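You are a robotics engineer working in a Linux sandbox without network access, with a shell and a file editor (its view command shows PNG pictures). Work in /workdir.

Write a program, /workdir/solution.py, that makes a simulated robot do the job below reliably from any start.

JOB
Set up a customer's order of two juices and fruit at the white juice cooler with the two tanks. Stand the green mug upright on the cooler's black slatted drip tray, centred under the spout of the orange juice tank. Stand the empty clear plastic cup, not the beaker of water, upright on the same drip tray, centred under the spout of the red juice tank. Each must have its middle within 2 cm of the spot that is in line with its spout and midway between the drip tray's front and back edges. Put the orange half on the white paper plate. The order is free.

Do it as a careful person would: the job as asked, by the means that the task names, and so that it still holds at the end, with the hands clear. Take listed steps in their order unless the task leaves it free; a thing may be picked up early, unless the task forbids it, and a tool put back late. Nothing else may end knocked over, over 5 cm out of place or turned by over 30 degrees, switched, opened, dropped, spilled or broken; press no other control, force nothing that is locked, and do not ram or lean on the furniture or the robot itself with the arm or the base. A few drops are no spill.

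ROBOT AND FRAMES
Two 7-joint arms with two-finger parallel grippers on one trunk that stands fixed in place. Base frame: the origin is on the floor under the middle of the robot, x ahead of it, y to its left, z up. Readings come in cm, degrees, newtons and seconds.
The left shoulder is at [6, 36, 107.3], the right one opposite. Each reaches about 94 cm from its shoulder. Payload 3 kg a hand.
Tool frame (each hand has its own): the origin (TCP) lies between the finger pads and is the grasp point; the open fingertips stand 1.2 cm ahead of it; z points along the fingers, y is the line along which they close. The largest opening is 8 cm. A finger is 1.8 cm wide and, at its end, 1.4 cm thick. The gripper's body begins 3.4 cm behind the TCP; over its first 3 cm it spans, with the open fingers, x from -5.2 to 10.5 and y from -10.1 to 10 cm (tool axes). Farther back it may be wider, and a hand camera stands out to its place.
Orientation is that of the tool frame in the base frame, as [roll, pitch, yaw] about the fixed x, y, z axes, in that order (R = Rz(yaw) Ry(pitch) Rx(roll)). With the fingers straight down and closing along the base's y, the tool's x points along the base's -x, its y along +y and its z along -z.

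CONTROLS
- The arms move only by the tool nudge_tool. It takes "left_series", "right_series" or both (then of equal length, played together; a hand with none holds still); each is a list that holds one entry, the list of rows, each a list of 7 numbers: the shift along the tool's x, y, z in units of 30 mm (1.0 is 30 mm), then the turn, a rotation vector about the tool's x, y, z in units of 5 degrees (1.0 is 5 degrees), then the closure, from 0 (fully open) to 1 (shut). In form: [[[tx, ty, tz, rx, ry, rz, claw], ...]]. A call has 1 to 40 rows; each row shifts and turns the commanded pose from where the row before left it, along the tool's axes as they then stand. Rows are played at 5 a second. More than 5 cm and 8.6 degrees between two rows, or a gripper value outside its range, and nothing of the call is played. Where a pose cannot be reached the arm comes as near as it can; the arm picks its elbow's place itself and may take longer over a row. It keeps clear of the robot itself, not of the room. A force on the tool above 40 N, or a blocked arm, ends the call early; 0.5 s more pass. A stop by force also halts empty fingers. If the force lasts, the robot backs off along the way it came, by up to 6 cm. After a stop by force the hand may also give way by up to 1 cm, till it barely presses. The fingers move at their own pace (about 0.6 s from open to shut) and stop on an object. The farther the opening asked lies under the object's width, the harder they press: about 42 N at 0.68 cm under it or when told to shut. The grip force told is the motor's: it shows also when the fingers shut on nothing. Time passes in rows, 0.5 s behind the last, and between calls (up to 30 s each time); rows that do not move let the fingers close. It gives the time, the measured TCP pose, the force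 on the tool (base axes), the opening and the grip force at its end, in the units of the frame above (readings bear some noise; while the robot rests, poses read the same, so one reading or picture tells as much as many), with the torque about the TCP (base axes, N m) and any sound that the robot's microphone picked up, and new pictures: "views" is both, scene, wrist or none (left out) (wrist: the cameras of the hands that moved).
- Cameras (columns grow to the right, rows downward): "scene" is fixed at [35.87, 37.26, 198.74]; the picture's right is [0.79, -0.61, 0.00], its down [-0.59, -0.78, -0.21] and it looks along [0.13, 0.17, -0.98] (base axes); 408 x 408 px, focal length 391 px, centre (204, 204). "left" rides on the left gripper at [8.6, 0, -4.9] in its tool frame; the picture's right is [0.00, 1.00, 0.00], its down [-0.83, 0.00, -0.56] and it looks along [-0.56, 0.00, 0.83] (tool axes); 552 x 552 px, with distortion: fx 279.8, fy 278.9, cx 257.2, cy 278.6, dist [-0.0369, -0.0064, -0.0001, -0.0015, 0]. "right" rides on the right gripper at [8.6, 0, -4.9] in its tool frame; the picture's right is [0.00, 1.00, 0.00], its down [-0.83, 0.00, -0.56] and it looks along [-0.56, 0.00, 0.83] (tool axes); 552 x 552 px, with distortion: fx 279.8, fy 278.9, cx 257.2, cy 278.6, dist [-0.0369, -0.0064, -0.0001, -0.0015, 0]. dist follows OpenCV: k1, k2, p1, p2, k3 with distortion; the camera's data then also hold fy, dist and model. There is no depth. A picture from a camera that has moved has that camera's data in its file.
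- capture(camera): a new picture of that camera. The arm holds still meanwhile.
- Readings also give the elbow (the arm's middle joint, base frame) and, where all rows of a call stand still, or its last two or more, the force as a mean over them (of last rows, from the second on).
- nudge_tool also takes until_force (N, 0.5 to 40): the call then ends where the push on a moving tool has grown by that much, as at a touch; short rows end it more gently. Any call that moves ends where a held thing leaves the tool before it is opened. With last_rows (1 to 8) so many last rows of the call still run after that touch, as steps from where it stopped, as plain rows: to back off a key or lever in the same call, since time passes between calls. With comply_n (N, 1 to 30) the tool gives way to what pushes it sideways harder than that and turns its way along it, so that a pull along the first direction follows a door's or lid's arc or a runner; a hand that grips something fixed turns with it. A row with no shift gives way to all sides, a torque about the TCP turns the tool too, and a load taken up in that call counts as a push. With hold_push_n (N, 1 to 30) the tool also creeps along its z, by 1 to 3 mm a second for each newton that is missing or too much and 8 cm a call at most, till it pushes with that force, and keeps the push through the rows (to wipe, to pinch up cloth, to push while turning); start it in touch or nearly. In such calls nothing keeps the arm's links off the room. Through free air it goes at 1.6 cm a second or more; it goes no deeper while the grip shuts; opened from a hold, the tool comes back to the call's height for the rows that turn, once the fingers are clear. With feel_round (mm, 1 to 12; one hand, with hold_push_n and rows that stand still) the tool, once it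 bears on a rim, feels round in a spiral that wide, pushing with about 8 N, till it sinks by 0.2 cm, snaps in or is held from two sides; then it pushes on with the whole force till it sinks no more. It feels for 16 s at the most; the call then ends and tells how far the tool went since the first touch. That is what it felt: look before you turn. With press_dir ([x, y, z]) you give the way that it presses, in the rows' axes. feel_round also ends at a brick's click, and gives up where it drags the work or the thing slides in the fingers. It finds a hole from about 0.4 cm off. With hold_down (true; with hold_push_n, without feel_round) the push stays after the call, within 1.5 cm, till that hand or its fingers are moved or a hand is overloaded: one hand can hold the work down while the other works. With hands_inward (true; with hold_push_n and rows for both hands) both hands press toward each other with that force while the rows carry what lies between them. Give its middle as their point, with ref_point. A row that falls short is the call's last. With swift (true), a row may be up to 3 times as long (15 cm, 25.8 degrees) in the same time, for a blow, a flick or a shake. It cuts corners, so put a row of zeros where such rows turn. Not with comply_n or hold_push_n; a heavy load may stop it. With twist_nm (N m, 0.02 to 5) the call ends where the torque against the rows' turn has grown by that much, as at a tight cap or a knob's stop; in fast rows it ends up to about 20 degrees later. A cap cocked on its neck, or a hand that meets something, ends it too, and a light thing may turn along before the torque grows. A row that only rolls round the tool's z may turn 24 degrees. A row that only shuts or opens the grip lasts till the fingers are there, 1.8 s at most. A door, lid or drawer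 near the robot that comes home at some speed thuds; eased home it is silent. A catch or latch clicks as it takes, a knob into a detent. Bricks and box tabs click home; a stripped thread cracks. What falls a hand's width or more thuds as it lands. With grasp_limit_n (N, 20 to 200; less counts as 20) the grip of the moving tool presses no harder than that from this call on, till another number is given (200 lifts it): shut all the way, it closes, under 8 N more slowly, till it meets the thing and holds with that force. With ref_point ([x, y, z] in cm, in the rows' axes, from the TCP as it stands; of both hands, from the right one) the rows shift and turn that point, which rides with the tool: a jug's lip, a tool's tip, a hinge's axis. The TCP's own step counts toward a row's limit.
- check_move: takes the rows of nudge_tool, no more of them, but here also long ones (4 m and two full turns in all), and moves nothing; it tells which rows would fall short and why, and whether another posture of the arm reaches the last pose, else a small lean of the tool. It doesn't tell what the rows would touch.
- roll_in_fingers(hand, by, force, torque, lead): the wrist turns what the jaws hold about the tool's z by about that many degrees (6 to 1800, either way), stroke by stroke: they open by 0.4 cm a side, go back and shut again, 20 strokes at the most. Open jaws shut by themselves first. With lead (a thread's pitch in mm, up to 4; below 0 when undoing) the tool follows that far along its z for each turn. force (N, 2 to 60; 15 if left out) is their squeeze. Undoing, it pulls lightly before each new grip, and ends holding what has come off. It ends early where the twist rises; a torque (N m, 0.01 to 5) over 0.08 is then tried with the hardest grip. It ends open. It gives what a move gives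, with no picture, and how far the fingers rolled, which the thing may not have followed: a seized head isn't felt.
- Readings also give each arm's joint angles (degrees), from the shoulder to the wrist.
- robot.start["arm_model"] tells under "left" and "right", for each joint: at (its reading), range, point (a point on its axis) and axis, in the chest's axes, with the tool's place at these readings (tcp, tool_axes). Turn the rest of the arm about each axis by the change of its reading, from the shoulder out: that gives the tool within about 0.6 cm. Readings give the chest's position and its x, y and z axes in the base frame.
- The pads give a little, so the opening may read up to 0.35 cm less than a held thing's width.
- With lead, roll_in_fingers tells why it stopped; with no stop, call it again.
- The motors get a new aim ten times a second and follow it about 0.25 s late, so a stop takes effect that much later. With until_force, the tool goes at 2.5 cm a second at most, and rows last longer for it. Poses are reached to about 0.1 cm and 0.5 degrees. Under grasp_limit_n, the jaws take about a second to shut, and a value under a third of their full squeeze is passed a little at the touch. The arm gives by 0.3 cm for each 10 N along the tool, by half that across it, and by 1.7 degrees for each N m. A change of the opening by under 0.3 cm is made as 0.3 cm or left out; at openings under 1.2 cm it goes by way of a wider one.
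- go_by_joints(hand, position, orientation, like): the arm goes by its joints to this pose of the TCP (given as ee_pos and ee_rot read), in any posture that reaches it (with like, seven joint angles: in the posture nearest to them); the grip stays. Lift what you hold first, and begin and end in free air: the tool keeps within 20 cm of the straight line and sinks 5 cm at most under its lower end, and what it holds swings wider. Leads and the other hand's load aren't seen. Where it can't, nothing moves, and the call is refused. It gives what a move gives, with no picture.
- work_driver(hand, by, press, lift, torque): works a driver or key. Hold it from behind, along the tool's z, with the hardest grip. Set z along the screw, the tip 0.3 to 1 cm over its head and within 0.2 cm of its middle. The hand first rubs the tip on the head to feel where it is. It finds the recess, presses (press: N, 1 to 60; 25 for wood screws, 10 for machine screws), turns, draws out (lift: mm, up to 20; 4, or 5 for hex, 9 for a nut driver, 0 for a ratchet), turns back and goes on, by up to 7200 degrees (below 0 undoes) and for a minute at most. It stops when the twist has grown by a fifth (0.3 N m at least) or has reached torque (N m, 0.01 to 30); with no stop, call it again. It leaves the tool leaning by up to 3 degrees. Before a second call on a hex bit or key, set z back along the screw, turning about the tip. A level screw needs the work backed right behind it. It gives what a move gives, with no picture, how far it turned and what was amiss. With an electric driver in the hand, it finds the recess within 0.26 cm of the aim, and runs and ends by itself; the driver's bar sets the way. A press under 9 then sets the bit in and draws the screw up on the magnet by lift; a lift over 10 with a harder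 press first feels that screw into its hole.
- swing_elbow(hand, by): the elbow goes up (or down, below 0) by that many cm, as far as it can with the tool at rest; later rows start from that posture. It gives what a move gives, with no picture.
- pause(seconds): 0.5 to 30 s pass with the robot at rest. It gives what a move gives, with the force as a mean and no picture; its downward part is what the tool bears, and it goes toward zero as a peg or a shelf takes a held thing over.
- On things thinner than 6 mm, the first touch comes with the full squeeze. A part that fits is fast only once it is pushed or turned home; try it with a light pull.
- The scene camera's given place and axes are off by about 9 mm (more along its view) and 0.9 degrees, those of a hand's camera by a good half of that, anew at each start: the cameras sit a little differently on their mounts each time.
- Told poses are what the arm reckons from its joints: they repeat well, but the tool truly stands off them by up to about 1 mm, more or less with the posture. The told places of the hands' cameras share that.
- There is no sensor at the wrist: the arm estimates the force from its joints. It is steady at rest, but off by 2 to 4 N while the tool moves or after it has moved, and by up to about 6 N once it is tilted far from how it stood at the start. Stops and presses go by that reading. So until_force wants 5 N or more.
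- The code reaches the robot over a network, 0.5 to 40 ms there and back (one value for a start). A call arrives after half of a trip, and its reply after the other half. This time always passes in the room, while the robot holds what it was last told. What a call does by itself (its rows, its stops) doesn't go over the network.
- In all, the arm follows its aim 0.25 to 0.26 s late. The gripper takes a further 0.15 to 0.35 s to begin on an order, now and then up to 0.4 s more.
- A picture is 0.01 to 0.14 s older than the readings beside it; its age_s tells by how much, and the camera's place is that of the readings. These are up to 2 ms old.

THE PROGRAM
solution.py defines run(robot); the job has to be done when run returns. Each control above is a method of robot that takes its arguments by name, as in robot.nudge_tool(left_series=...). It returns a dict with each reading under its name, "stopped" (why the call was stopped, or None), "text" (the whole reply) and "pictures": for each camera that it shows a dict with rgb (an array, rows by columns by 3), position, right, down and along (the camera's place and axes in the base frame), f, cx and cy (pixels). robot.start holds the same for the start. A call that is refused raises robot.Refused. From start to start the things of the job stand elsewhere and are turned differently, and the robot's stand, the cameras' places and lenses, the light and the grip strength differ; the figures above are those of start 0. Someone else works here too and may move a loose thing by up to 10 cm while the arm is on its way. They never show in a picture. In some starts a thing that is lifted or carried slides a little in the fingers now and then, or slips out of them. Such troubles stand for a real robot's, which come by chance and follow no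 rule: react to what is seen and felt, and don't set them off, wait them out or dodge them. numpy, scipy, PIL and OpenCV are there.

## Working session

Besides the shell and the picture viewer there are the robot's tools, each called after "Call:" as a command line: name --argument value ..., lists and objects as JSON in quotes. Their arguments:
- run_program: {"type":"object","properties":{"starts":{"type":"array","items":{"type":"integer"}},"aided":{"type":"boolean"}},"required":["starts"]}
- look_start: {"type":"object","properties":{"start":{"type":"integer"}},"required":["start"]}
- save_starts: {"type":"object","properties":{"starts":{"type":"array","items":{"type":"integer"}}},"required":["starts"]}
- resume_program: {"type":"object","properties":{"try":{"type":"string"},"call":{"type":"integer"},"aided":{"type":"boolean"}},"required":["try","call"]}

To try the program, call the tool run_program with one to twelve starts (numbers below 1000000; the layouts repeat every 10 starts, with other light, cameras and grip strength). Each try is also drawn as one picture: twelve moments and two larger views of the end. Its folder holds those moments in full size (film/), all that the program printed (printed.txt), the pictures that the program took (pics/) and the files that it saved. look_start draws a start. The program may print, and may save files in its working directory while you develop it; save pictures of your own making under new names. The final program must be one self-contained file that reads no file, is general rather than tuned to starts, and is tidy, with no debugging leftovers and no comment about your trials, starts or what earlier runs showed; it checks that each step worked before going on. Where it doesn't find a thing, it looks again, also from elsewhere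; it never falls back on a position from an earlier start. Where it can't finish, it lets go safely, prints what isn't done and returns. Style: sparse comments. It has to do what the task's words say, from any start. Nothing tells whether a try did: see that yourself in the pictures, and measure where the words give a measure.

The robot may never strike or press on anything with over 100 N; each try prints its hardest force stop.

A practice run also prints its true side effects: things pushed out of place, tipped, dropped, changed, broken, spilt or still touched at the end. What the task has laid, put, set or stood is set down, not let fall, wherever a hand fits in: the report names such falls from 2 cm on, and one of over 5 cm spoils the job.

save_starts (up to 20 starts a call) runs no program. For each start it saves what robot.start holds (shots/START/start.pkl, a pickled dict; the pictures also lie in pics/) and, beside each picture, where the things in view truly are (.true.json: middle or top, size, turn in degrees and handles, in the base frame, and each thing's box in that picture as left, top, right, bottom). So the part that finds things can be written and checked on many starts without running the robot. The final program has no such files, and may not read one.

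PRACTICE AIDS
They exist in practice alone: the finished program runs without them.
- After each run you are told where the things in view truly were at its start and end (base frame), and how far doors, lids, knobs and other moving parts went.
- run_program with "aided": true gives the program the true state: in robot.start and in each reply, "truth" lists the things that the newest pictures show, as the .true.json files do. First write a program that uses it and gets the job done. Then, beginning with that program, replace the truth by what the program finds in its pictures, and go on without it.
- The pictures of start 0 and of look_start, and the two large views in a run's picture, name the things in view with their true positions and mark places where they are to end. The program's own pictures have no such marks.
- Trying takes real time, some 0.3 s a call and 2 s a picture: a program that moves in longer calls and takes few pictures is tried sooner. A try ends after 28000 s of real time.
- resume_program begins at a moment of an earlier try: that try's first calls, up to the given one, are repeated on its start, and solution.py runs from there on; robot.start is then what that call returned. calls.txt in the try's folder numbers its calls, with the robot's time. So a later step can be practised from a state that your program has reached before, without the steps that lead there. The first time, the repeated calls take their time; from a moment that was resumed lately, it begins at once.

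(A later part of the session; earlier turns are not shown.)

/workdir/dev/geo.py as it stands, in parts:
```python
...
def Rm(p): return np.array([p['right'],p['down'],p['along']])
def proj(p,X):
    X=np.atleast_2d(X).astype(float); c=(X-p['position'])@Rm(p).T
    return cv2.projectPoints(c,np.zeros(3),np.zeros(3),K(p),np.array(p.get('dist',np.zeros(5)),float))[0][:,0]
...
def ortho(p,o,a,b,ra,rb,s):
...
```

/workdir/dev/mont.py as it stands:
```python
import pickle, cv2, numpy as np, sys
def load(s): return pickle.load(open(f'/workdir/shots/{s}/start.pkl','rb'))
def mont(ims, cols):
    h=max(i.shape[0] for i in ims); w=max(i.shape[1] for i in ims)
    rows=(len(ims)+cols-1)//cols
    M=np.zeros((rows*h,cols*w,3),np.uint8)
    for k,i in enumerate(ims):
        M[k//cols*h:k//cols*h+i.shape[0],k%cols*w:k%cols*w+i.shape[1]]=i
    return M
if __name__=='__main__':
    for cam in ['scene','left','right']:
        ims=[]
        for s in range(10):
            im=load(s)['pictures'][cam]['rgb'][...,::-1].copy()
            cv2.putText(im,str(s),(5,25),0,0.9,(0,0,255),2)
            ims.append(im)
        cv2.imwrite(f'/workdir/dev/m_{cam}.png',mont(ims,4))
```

View /workdir/dev/v.png

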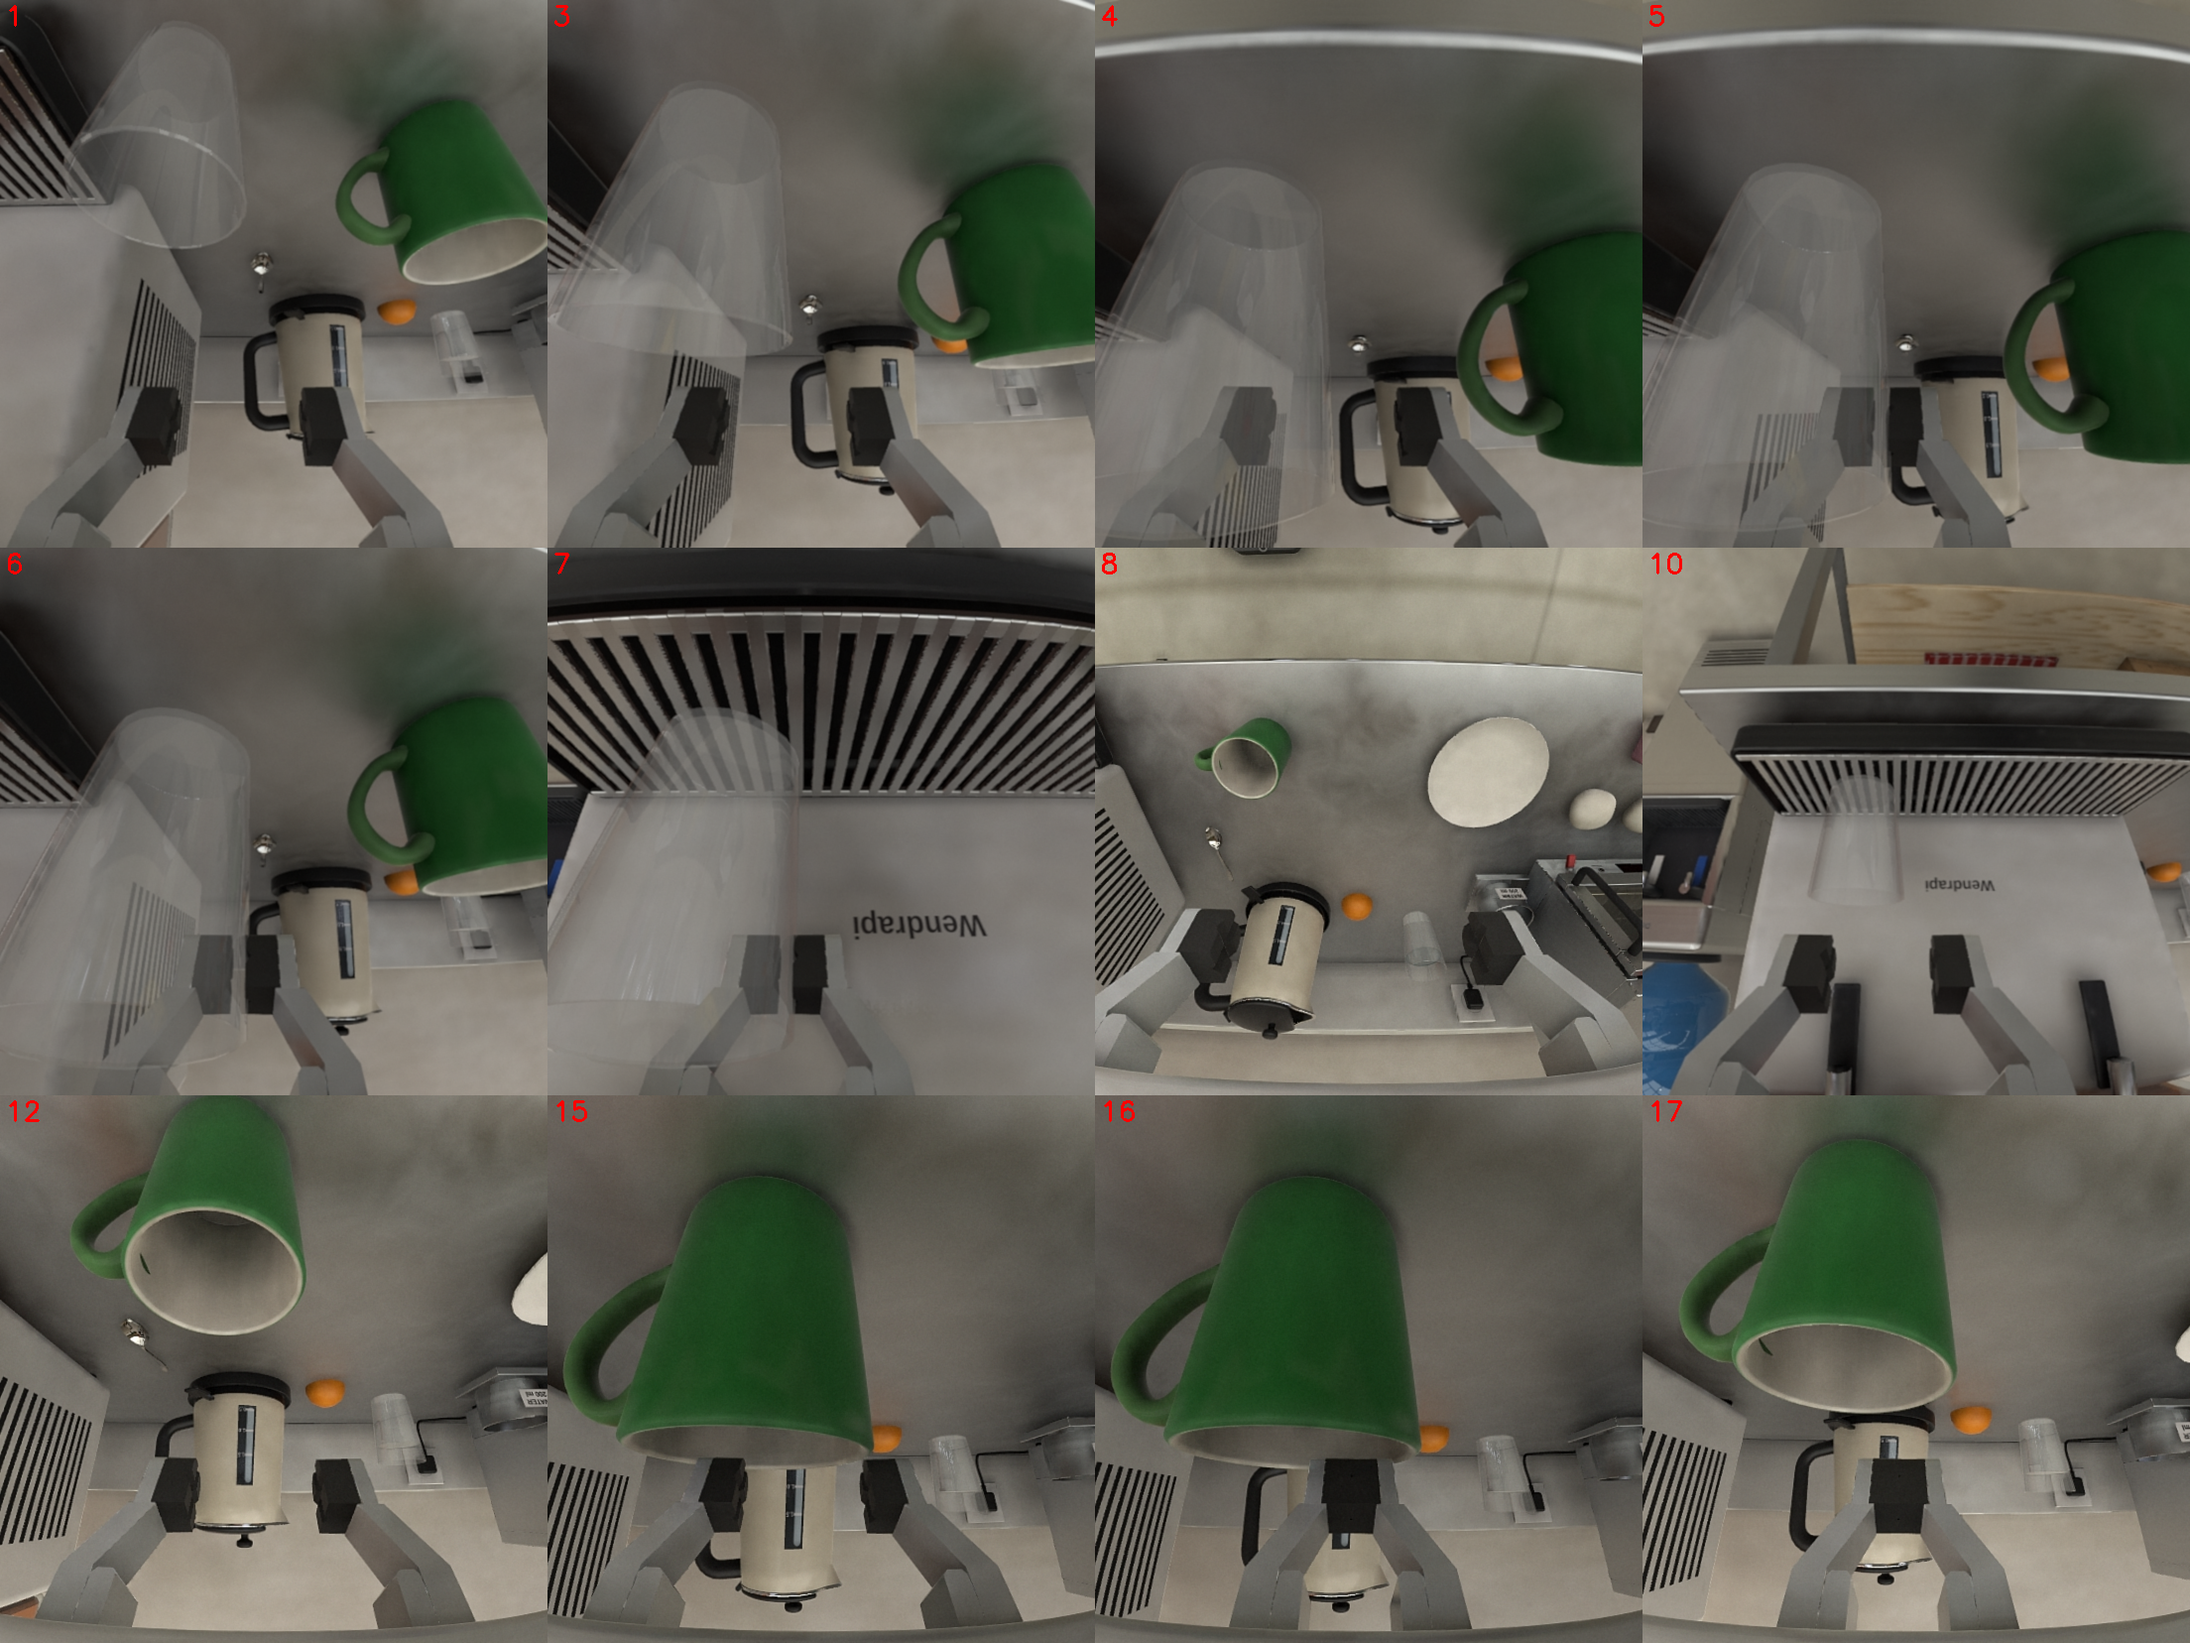

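```bash
cd /workdir/dev; python3 - <<'E'
from geo import *
from mont import *
S=pickle.load(open('../runs/004_start5/shots.pkl','rb'))
X,Y,Z=np.eye(3)
ims=[ortho(S[8],np.array([59.8,13,89.5]),-Y,X,(-9,9),(-9,9),25),ortho(S[12],np.array([59.8,13,89.5]),-Y,X,(-9,9),(-9,9),25),ortho(S[1],np.array([55.4,-2,89.5]),-Y,X,(-9,9),(-9,9),25),ortho(S[1],np.array([59.8,13,80]),-Y,Z,(-9,9),(-5,13),25)]
for s,h in [(3,'left'),(5,'right')]:
    im=load(s)['pictures'][h]['rgb'][...,::-1]
    for u in (50,330):
        ims.append(cv2.resize(np.clip(im[350:500,u:u+150]*1.6,0,255).astype(np.uint8),None,fx=3,fy=3,interpolation=cv2.INTER_CUBIC))
cv2.imwrite('v.png',mont(ims,4))
E
```

```text
(no output)
```

View /workdir/dev/v.png

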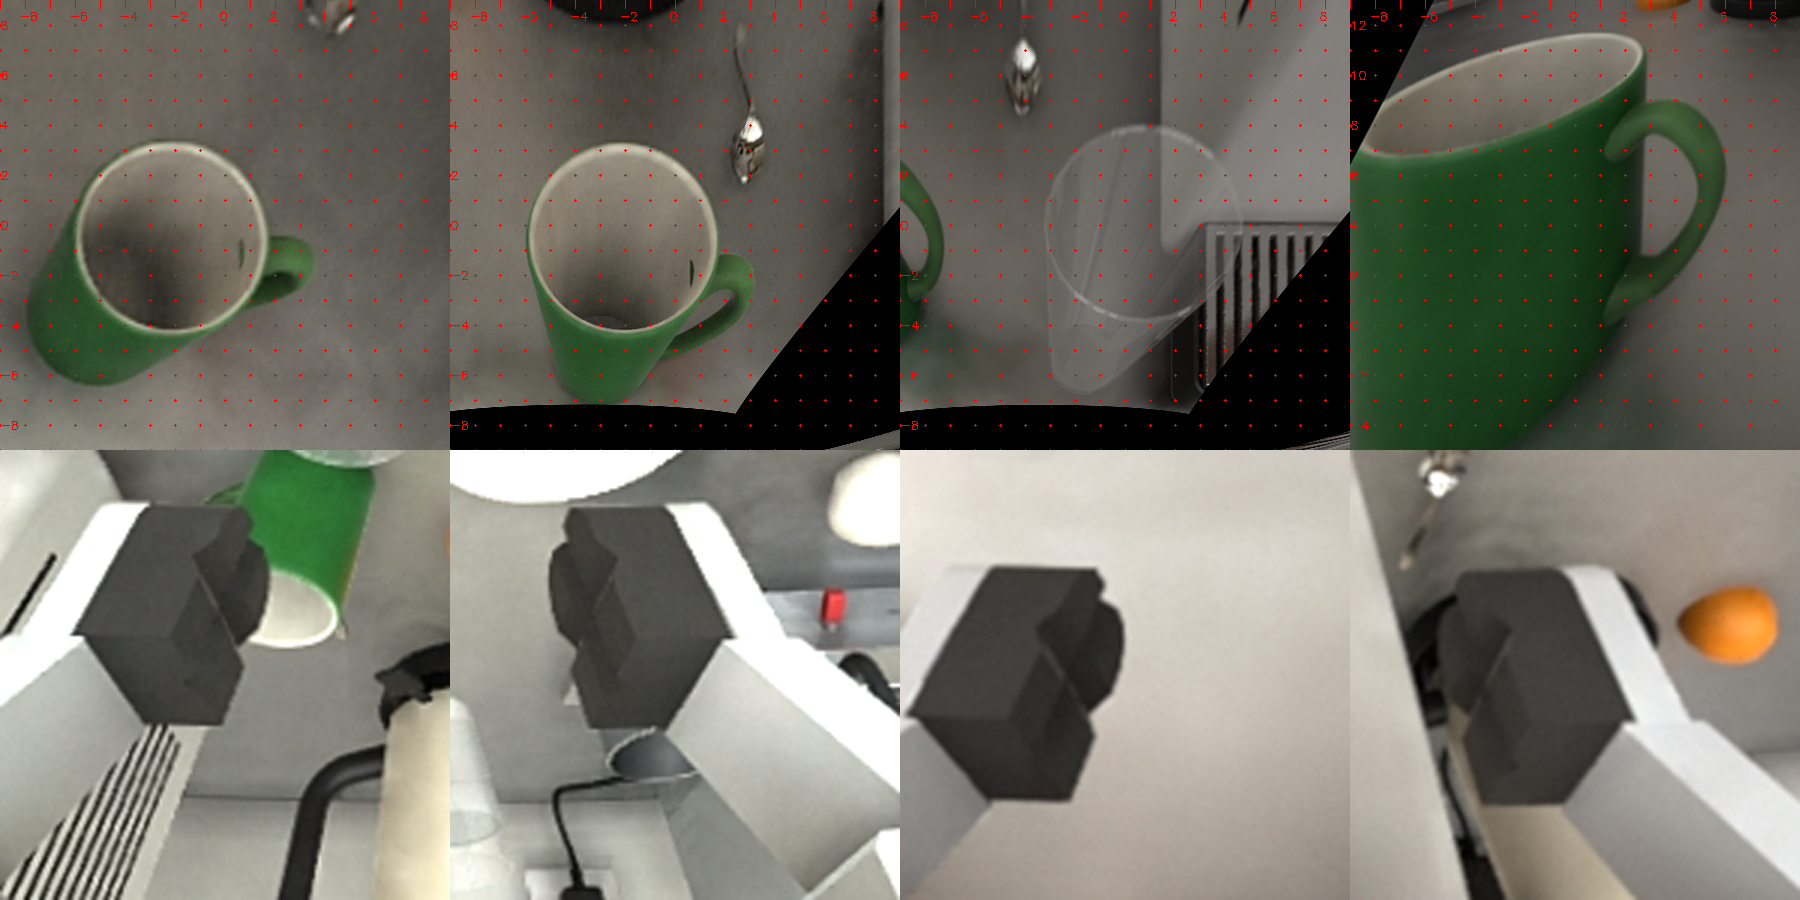

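```bash
cd /workdir/dev; cat > padcal.py <<'E'
from geo import *
from mont import *
from scipy import ndimage, optimize
import sys
def outline(dims,w=8.0):
    xh,yo,z0,z1=dims; P=[];Q=[]
    for s in(-1,1):
        o=s*(w/2+yo); i=s*(w/2+0.35)
        c=np.array([[xh,i,z1],[xh,o,z1],[xh,o,z0],[-xh,o,z0],[-xh,i,z0]])
        for a,b,n in zip(c,c[1:],(4,10,10,4)):
            t=np.linspace(0.15,0.85,n)[:,None]; P.append(a+(b-a)*t); Q.append(a+(b-a)*(t+0.05*s))
    return np.vstack(P),np.vstack(Q)
def prep(s,h):
    d=load(s); p=d['pictures'][h]; R=Rot.from_euler('xyz',d[h+'_ee_rot'],degrees=True).as_matrix()
    g=np.log(p['rgb'].mean(2)+8).astype(np.float32)
    return p,R,np.array(d[h+'_ee_pos']),g,d[h+'_width']
def score(D,dims,f,G):
    p,R,t,g,w=D; P,Q=outline(dims,w)
    q=dict(p); A=Rm(p); q['position']=p['position']+f[:3]@A
    A=Rot.from_euler('z',f[3],degrees=True).as_matrix()@A; q['right'],q['down'],q['along']=A
    uv=proj(q,np.vstack([P,Q])@R.T+t); a=uv[:len(P)]; e=uv[len(P):]-a; n=np.c_[e[:,1],-e[:,0]]/np.linalg.norm(e,axis=1)[:,None]
    s=lambda x: ndimage.map_coordinates(G,x.T[::-1],order=1,mode='nearest')
    return np.tanh((s(a+1.5*n)-s(a-1.5*n))/0.8).mean()
def fit(D,dims):
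    G=cv2.GaussianBlur(D[3],(0,0),3); r=np.arange(-.9,.91,.3)
    f=max(([a,b,c,0] for a in r for b in r for c in r),key=lambda f:score(D,dims,np.array(f),G)); f=np.array(f,float)
    for sg in(3,1):
        G=cv2.GaussianBlur(D[3],(0,0),sg)
        o=optimize.minimize(lambda f:-score(D,dims,f,G),f,method='Nelder-Mead',options=dict(initial_simplex=np.vstack([f,f+np.diag([.1,.1,.1,.4])]),xatol=2e-3,fatol=1e-4)); f=o.x
    return f,-o.fun,G
if __name__=='__main__':
    np.set_printoptions(precision=2,suppress=True)
    Ds=[prep(s,h) for s in range(20) for h in('left','right')]
    dims=np.array([0.87,1.05,-0.6,1.2])
    for it in range(3):
        F=[fit(D,dims) for D in Ds]; A=np.array([f[0] for f in F]); print(dims,'mean',A.mean(0),'sd',A.std(0),'score',np.min([f[1] for f in F]),np.mean([f[1] for f in F]))
        o=optimize.minimize(lambda d:-np.mean([score(D,d,f[0],f[2]) for D,f in zip(Ds,F)]),dims,method='Nelder-Mead',options=dict(xatol=2e-3,fatol=1e-4)); dims=o.x
    print(np.c_[A,[f[1] for f in F]][:12])
E
time python3 padcal.py
```

```text
[ 0.87  1.05 -0.6   1.2 ] mean [ 0.1  -0.09 -0.06 -0.01] sd [0.39 0.36 0.56 0.48] score 0.38011717796325684 0.5803497552871704
[ 0.96  1.02 -0.61  0.85] mean [ 0.06 -0.09 -0.07 -0.05] sd [0.44 0.32 0.59 0.45] score 0.3791793882846832 0.700309158116579
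[ 0.97  1.01 -0.61  0.85] mean [ 0.06 -0.09 -0.07 -0.06] sd [0.44 0.32 0.59 0.44] score 0.38449233770370483 0.7011138416826725
[[-0.03 -0.68 -0.6   0.69  0.38]
 [ 0.08 -0.04  0.16  0.02  0.67]
 [ 0.6   0.31 -0.88 -0.86  0.7 ]
 [-0.12 -0.37 -1.38  0.61  0.69]
 [ 0.17 -0.04 -0.34 -0.43  0.74]
 [-1.05 -0.29  0.94  0.35  0.4 ]
 [ 0.73  0.01 -0.64 -1.35  0.39]
 [-0.02 -0.46  0.92 -1.08  0.71]
 [ 0.75 -0.61 -0.08  0.51  0.76]
 [ 0.08 -0.26 -0.19  0.31  0.81]
 [-0.18  0.31  0.06  0.71  0.73]
 [ 0.46 -0.34  0.58  0.2   0.74]]
real	0m21.929s
user	0m21.438s
sys	0m0.419s
```

```bash
cd /workdir/dev; python3 - <<'E'
from padcal import *
dims=np.array([0.96,1.02,-0.61,0.85]); ims=[]
for s,h in [(0,'left'),(0,'right'),(1,'right'),(2,'right'),(3,'left'),(4,'left')]:
    D=prep(s,h); f,sc,G=fit(D,dims); p,R,t,g,w=D
    q=dict(p); A=Rm(p); q['position']=p['position']+f[:3]@A
    A=Rot.from_euler('z',f[3],degrees=True).as_matrix()@A; q['right'],q['down'],q['along']=A
    im=cv2.resize(np.clip(p['rgb'][340:510,30:500,::-1]*1.5,0,255).astype(np.uint8),None,fx=1.6,fy=1.6)
    for u,v in proj(q,outline(dims,w)[0]@R.T+t): cv2.circle(im,(int((u-29.5)*1.6),int((v-339.5)*1.6)),1,(0,0,255),-1)
    cv2.putText(im,f'{s}{h} {f.round(2)} {sc:.2f}',(200,20),0,0.5,(0,0,255),1); ims.append(im)
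cv2.imwrite('v.png',mont(ims,2))
E
```

```text
(no output)
```

View /workdir/dev/v.png

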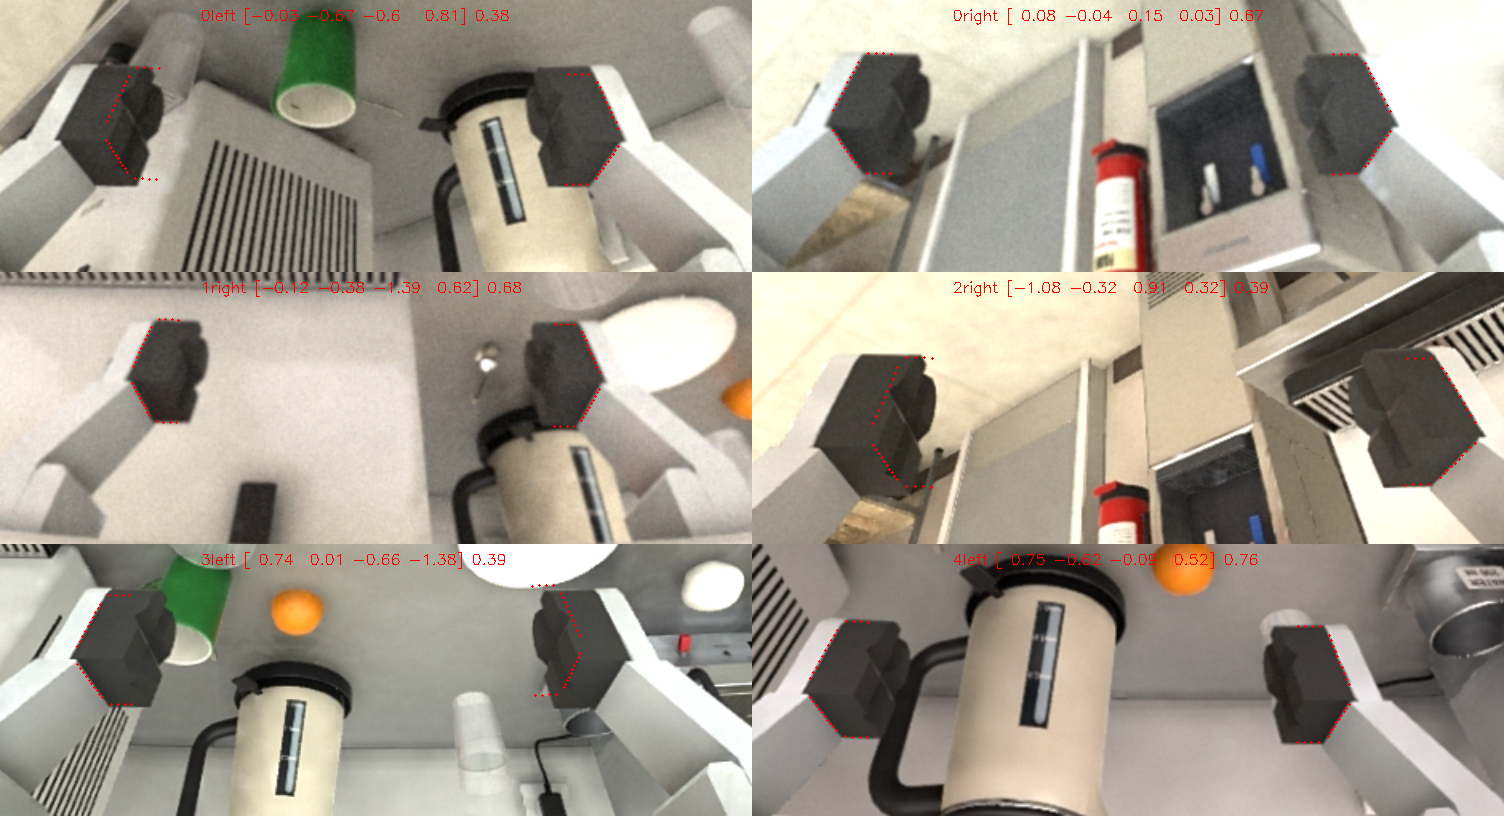

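```bash
mkdir -p /workdir/src; cd /workdir/src; cat > a_head.py <<'E'
"""Stands the mug and the clear cup under the juice cooler's spouts and puts the orange half on the plate.

Lengths are in cm, angles in degrees. Planning is done in the cooler's frame: the origin lies on the
floor under the middle of the drip tray, x points into the counter, y along it to the left, z up.
"""
import itertools
from collections import namedtuple

import cv2
import numpy as np
from scipy import ndimage, optimize, spatial
from scipy.spatial.transform import Rotation

HANDS = ("left", "right")
UP = np.array([0.0, 0.0, 1.0])

COUNTER_Z = 80.0
COUNTER_EDGE = -9.5
TRAY_Z = 84.2
TRAY_HALF = np.array([5.2, 19.0])
SLAT_PITCH = 1.2
PADDLE_X = 4.0
PLATE_FLOOR = 0.7
COOLER_BOXES = (
    ((-5.5, -19.3, 0.0), (6.0, 19.3, TRAY_Z)),
    ((5.7, -20.2, 0.0), (42.0, 20.2, 108.5)),
    ((-1.0, -20.6, 108.0), (38.0, 20.6, 144.0)),
)
SPOUT_BOXES = (
    ((3.5, -1.3, 99.7), (6.0, 1.3, 108.0)),
    ((1.3, -1.3, 104.5), (4.0, 1.3, 108.0)),
)

Kind = namedtuple("Kind", "radius height ring")
KINDS = {
    "cup": Kind(3.75, 9.5, 3.62),
    "mug": Kind(3.9, 9.5, 3.7),
    "orange": Kind(3.4, 3.4, 3.4),
    "plate": Kind(8.9, 1.8, 8.85),
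}
HANDLE_REACH = 7.7
CUP_TAPER = 5.5
MAX_OPENING = 8.0


class Trouble(Exception):
    """A step did not work; the job looks again and tries anew."""


def about_z(angle):
    return Rotation.from_euler("z", angle, degrees=True).as_matrix()


def toward(angle):
    angle = np.radians(angle)
    return np.stack([np.cos(angle), np.sin(angle), np.zeros_like(angle)], axis=-1)


def bearing(vector):
    return np.degrees(np.arctan2(vector[1], vector[0]))


def angle_between(a, b):
    return abs((a - b + 180) % 360 - 180)


def unit(vector):
    return vector / max(np.linalg.norm(vector), 1e-9)


def lattice(*axes):
    return np.stack(np.meshgrid(*axes, indexing="ij"), axis=-1).astype(float)


def attitude(heading, tilt, lean=0.0, camera_on_top=False):
    """Tool axes for fingers that point `tilt` off straight down, towards `heading`."""
    axes = Rotation.from_euler("yxz", [180 - tilt, lean, heading], degrees=True).as_matrix()
    return axes @ about_z(180) if camera_on_top else axes


class Pose(namedtuple("Pose", "p R")):
    def moved(self, shift):
        return Pose(self.p + shift, self.R)

    def at(self, x=None, y=None, z=None):
        return Pose(np.array([old if new is None else new for old, new in zip(self.p, (x, y, z))]), self.R)

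    def out(self, points):
        return points @ self.R.T + self.p

    def into(self, points):
        return (points - self.p) @ self.R

    def turn_to(self, other):
        return Rotation.from_matrix(self.R.T @ other.R).as_rotvec()

    def steps_to(self, other, step, turn):
        spin = self.turn_to(other)
        count = max(np.linalg.norm(other.p - self.p) / step, np.degrees(np.linalg.norm(spin)) / turn)
        count = max(1, int(np.ceil(count)))
        return [Pose(self.p + (other.p - self.p) * part, self.R @ Rotation.from_rotvec(spin * part).as_matrix())
                for part in np.arange(1, count + 1) / count]

    def along(self, way, step, turn):
        return [pose for a, b in zip([self, *way], way) for pose in a.steps_to(b, step, turn)]


class Thing(namedtuple("Thing", "name foot handle", defaults=(None,))):
    """`foot` is the middle of the underside, `handle` the bearing of the mug's handle."""

    @property
    def kind(self):
        return KINDS[self.name]

    def pillars(self):
        """Upright cylinders (foot, radius, height) that enclose it."""
        body = [(self.foot, self.kind.radius, self.kind.height)]
        if self.handle is None:
            return body
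        return body + [(self.foot + reach * toward(self.handle), 1.0, 9.0) for reach in (5.0, HANDLE_REACH - 1.0)]

    def points(self):
        ring = toward(np.arange(0, 360, 30.0))
        return np.vstack([foot + radius * ring + z * UP
                          for foot, radius, height in self.pillars() for z in (0, height / 2, height)])


# ---------------------------------------------------------------- the robot's shape

def box_points(low, high, step=2.0):
    return lattice(*[np.linspace(a, b, 2 + int((b - a) / step)) for a, b in zip(low, high)]).reshape(-1, 3)


PALM = box_points((-2.0, -10.1, -10.0), (2.0, 10.1, -3.5), 2.6)
HAND_POINTS = np.vstack([
    PALM,
    box_points((-5.2, -1.7, -8.3), (-3.0, 1.7, -4.3)),
    [(x, y, z) for x, z in ((5.0, -7.8), (7.5, -6.3), (9.2, -4.6), (10.6, -6.6), (9.0, -8.2)) for y in (-1.6, 1.6)],
])
WRIST_BALLS = np.array([(0, 0, -13, 4.7), (0, 0, -17, 4.7), (0, 0, -21, 4.7), (0, 0, -25, 4.7), (0, -7, -14, 2.8)])
WRIST_BACK, WRIST_OFFSET, UPPER_ARM, FOREARM, ARM_RADIUS = 20.7, 8.8, 32.66, 39.28, 6.0


def finger_parts(opening):
    """Corner points of both fingers' tips and shanks in the tool frame."""
    parts = []
    for side in (-1, 1):
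        tip = lattice((-0.9, 0.9), opening / 2 + np.array([0.0, 1.45]), (-0.6, 1.2)).reshape(-1, 3)
        knuckle = lattice((-1.2, 1.2), opening / 2 + np.array([0.9, 2.7]), (-3.4, -2.0)).reshape(-1, 3)
        parts += [tip * (1, side, 1), np.vstack([tip[(tip[:, 2] < 0) & (tip[:, 1] > opening / 2)], knuckle]) * (1, side, 1)]
    return parts
E
cat > c_room.py <<'E'


# ---------------------------------------------------------------- what is in the way

class Room:
    """Distances to the cooler, to the job's things and to whatever else stands on the counter."""

    CELL = 1.5
    VOXELS = lattice(np.arange(COUNTER_EDGE, 63, CELL), np.arange(21, 116, CELL),
                     np.arange(COUNTER_Z + 2.5, 106, CELL)).reshape(-1, 3)

    def __init__(self):
        self.spouts = {}
        self.things = {}
        self.clutter = spatial.cKDTree(self.VOXELS[self.VOXELS[:, 2] < 96])

    def boxes(self):
        return [*COOLER_BOXES, *((np.add(low, (0, y, 0)), np.add(high, (0, y, 0)))
                                 for y in self.spouts.values() for low, high in SPOUT_BOXES)]

    def distance(self, points, skip=()):
        least = np.full(len(points), 99.0)
        for low, high in self.boxes():
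            beyond = np.maximum(low - points, points - high)
            least = np.minimum(least, np.linalg.norm(np.maximum(beyond, 0), axis=1) + np.minimum(beyond.max(1), 0))
        for thing in self.things.values():
            for foot, radius, height in () if thing.name in skip else thing.pillars():
                beyond = np.c_[np.linalg.norm((points - foot)[:, :2], axis=1) - radius, points[:, 2] - foot[2] - height]
                least = np.minimum(least, np.linalg.norm(np.maximum(beyond, 0), axis=1) + np.minimum(beyond.max(1), 0))
        return np.minimum(least, self.clutter.query(points, distance_upper_bound=12)[0] - self.CELL / 2)

    def over_counter(self, points):
        return np.hypot(np.maximum(COUNTER_EDGE - points[:, 0], 0), np.maximum(points[:, 2] - COUNTER_Z, 0))


# ---------------------------------------------------------------- moving

class Arm:
    def __init__(self, job, hand):
        self.job, self.hand = job, hand
        self.claw = 0.0
        self.load = None
        self.parked = False
        self.camera_fix = None

    def reading(self, name):
        return self.job.state[f"{self.hand}_{name}"]

    @property
    def pose(self):
        axes = Rotation.from_euler("xyz", self.reading("ee_rot"), degrees=True).as_matrix()
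        return Pose(self.job.site.into(np.array(self.reading("ee_pos"))), self.job.site.R.T @ axes)

    @property
    def shoulder(self):
        start = self.job.robot.start
        return self.job.site.into(np.add(start["chest position"], start["arm_model"][self.hand]["point"][0]))

    def wrist(self, pose, shoulder):
        flange = pose.p - WRIST_BACK * pose.R[:, 2]
        inward = shoulder - flange
        return flange + WRIST_OFFSET * unit(inward - pose.R[:, 2] * (inward @ pose.R[:, 2]))

    def ease(self, pose):
        """How far the arm is from being fully folded or fully stretched."""
        shoulder = self.shoulder
        span = np.linalg.norm(self.wrist(pose, shoulder) - shoulder)
        return min(span - 18.0, UPPER_ARM + FOREARM - span)

    def forearm(self, pose, shoulder):
        wrist = self.wrist(pose, shoulder)
        span, line = np.linalg.norm(wrist - shoulder), unit(wrist - shoulder)
        ahead = np.clip((span ** 2 + UPPER_ARM ** 2 - FOREARM ** 2) / (2 * span), -UPPER_ARM, UPPER_ARM)
        elbow = shoulder + ahead * line + np.sqrt(UPPER_ARM ** 2 - ahead ** 2) * unit(UP - line * line[2])
        return np.linspace(wrist, elbow, 7)

    def clearance(self, poses, opening, skip=(), load=None):
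        """The least gap that the hand, the forearm and the load keep over these poses."""
        room, shoulder = self.job.room, self.shoulder
        small = np.vstack([*finger_parts(opening), *([] if load is None else [load])])
        hand = np.vstack([pose.out(HAND_POINTS) for pose in poses])
        balls = np.vstack([np.r_[pose.out(WRIST_BALLS[:, :3]), self.forearm(pose, shoulder)] for pose in poses])
        radii = np.tile(np.r_[WRIST_BALLS[:, 3], [ARM_RADIUS] * 7], len(poses))
        return min(room.distance(np.vstack([hand, *(pose.out(small) for pose in poses)]), skip).min(),
                   (room.distance(balls, skip) - radii).min(),
                   room.over_counter(hand).min(), (room.over_counter(balls) - radii).min())

    def rows(self, poses):
        return [[*map(float, a.into(b.p) / 3), *map(float, np.degrees(a.turn_to(b)) / 5), self.claw]
                for a, b in zip([self.pose, *poses], poses)]

    def can_follow(self, way):
        try:
            reply = self.job.robot.check_move(**{f"{self.hand}_series": [self.rows(way)]})
        except self.job.robot.Refused:
            return False
        return "fall short" not in reply["text"]

    def play(self, rows, **options):
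        self.parked = False
        for first in range(0, len(rows), 40):
            self.job.state = self.job.robot.nudge_tool(**{f"{self.hand}_series": [rows[first:first + 40]]}, **options)
            if self.job.state["stopped"]:
                return self.job.state["stopped"]
        return None

    def move(self, way, step=4.0, **options):
        """Follows the way and tells why it was stopped, if it was."""
        return self.play(self.rows(self.pose.along(way, step, 1.9 * step)), **options)

    def arrived(self, pose, within=0.6):
        now = self.pose
        return np.linalg.norm(now.p - pose.p) < within and np.degrees(np.linalg.norm(now.turn_to(pose))) < 5 * within

    def go(self, way, step=4.0, within=0.6):
        stopped = self.move(way, step)
        if not stopped and not self.arrived(way[-1], within / 2):
            stopped = self.move(way[-1:], step / 2)
        if stopped or not self.arrived(way[-1], within):
            raise Trouble(f"the {self.hand} hand did not get there: {stopped or 'out of reach'}")

    def set_opening(self, opening, **options):
        self.claw = 1 - opening / MAX_OPENING
        self.play([[0, 0, 0, 0, 0, 0, self.claw]] * 3, **options)

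    def ways_to(self, goal):
        """Ways for the empty hand: direct, over the top, and round through the aisle."""
        start = self.pose
        high = max(start.p[2], goal.p[2])
        shapes = [[start, goal], [start, start.at(z=high), goal.at(z=high), goal]]
        for z, lane in itertools.product((high, max(high, 110) + 2), (None, -14.0, -22.0)):
            first, last = (pose.at(x=lane and min(lane, pose.p[0]), z=z) for pose in (start, goal))
            shapes += [[start, first, last, goal], [start, start.at(z=z), first, last, goal.at(z=z), goal]]
        for shape in shapes:
            half = len(shape) // 2
            before, after = shape[half - 1], shape[half]
            middle = before.steps_to(after, np.inf, 0.51 * np.degrees(np.linalg.norm(before.turn_to(after))) + 0.1)[0]
            yield [*shape[1:half], middle, *shape[half:]]
            if np.linalg.norm(before.turn_to(after)) > np.radians(100):
                yield [*shape[1:half], Pose(middle.p, middle.R @ about_z(180)), *shape[half:]]

    def route(self, goal, then=(), gap=2.0):
        """A clear way to `goal` from which the arm can also follow `then`, or None."""
        start, opening = self.pose, self.reading("width")
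        gap = min(gap, self.clearance([start], opening) - 0.3, self.clearance([goal], opening) - 0.3)
        clear = (way for way in self.ways_to(goal) if self.clearance(start.along(way, 2.5, 10), opening) > gap)
        return next((way for way in itertools.islice(clear, 4) if self.can_follow([*way, *then])), None)
E
python3 - <<'E'
import numpy as np
exec(open('a_head.py').read())
print(len(HAND_POINTS), attitude(0,30,-5.5).round(2))
E
```

```text
154 [[-0.87  0.    0.5 ]
 [-0.05  1.   -0.08]
 [-0.5  -0.1  -0.86]]
```

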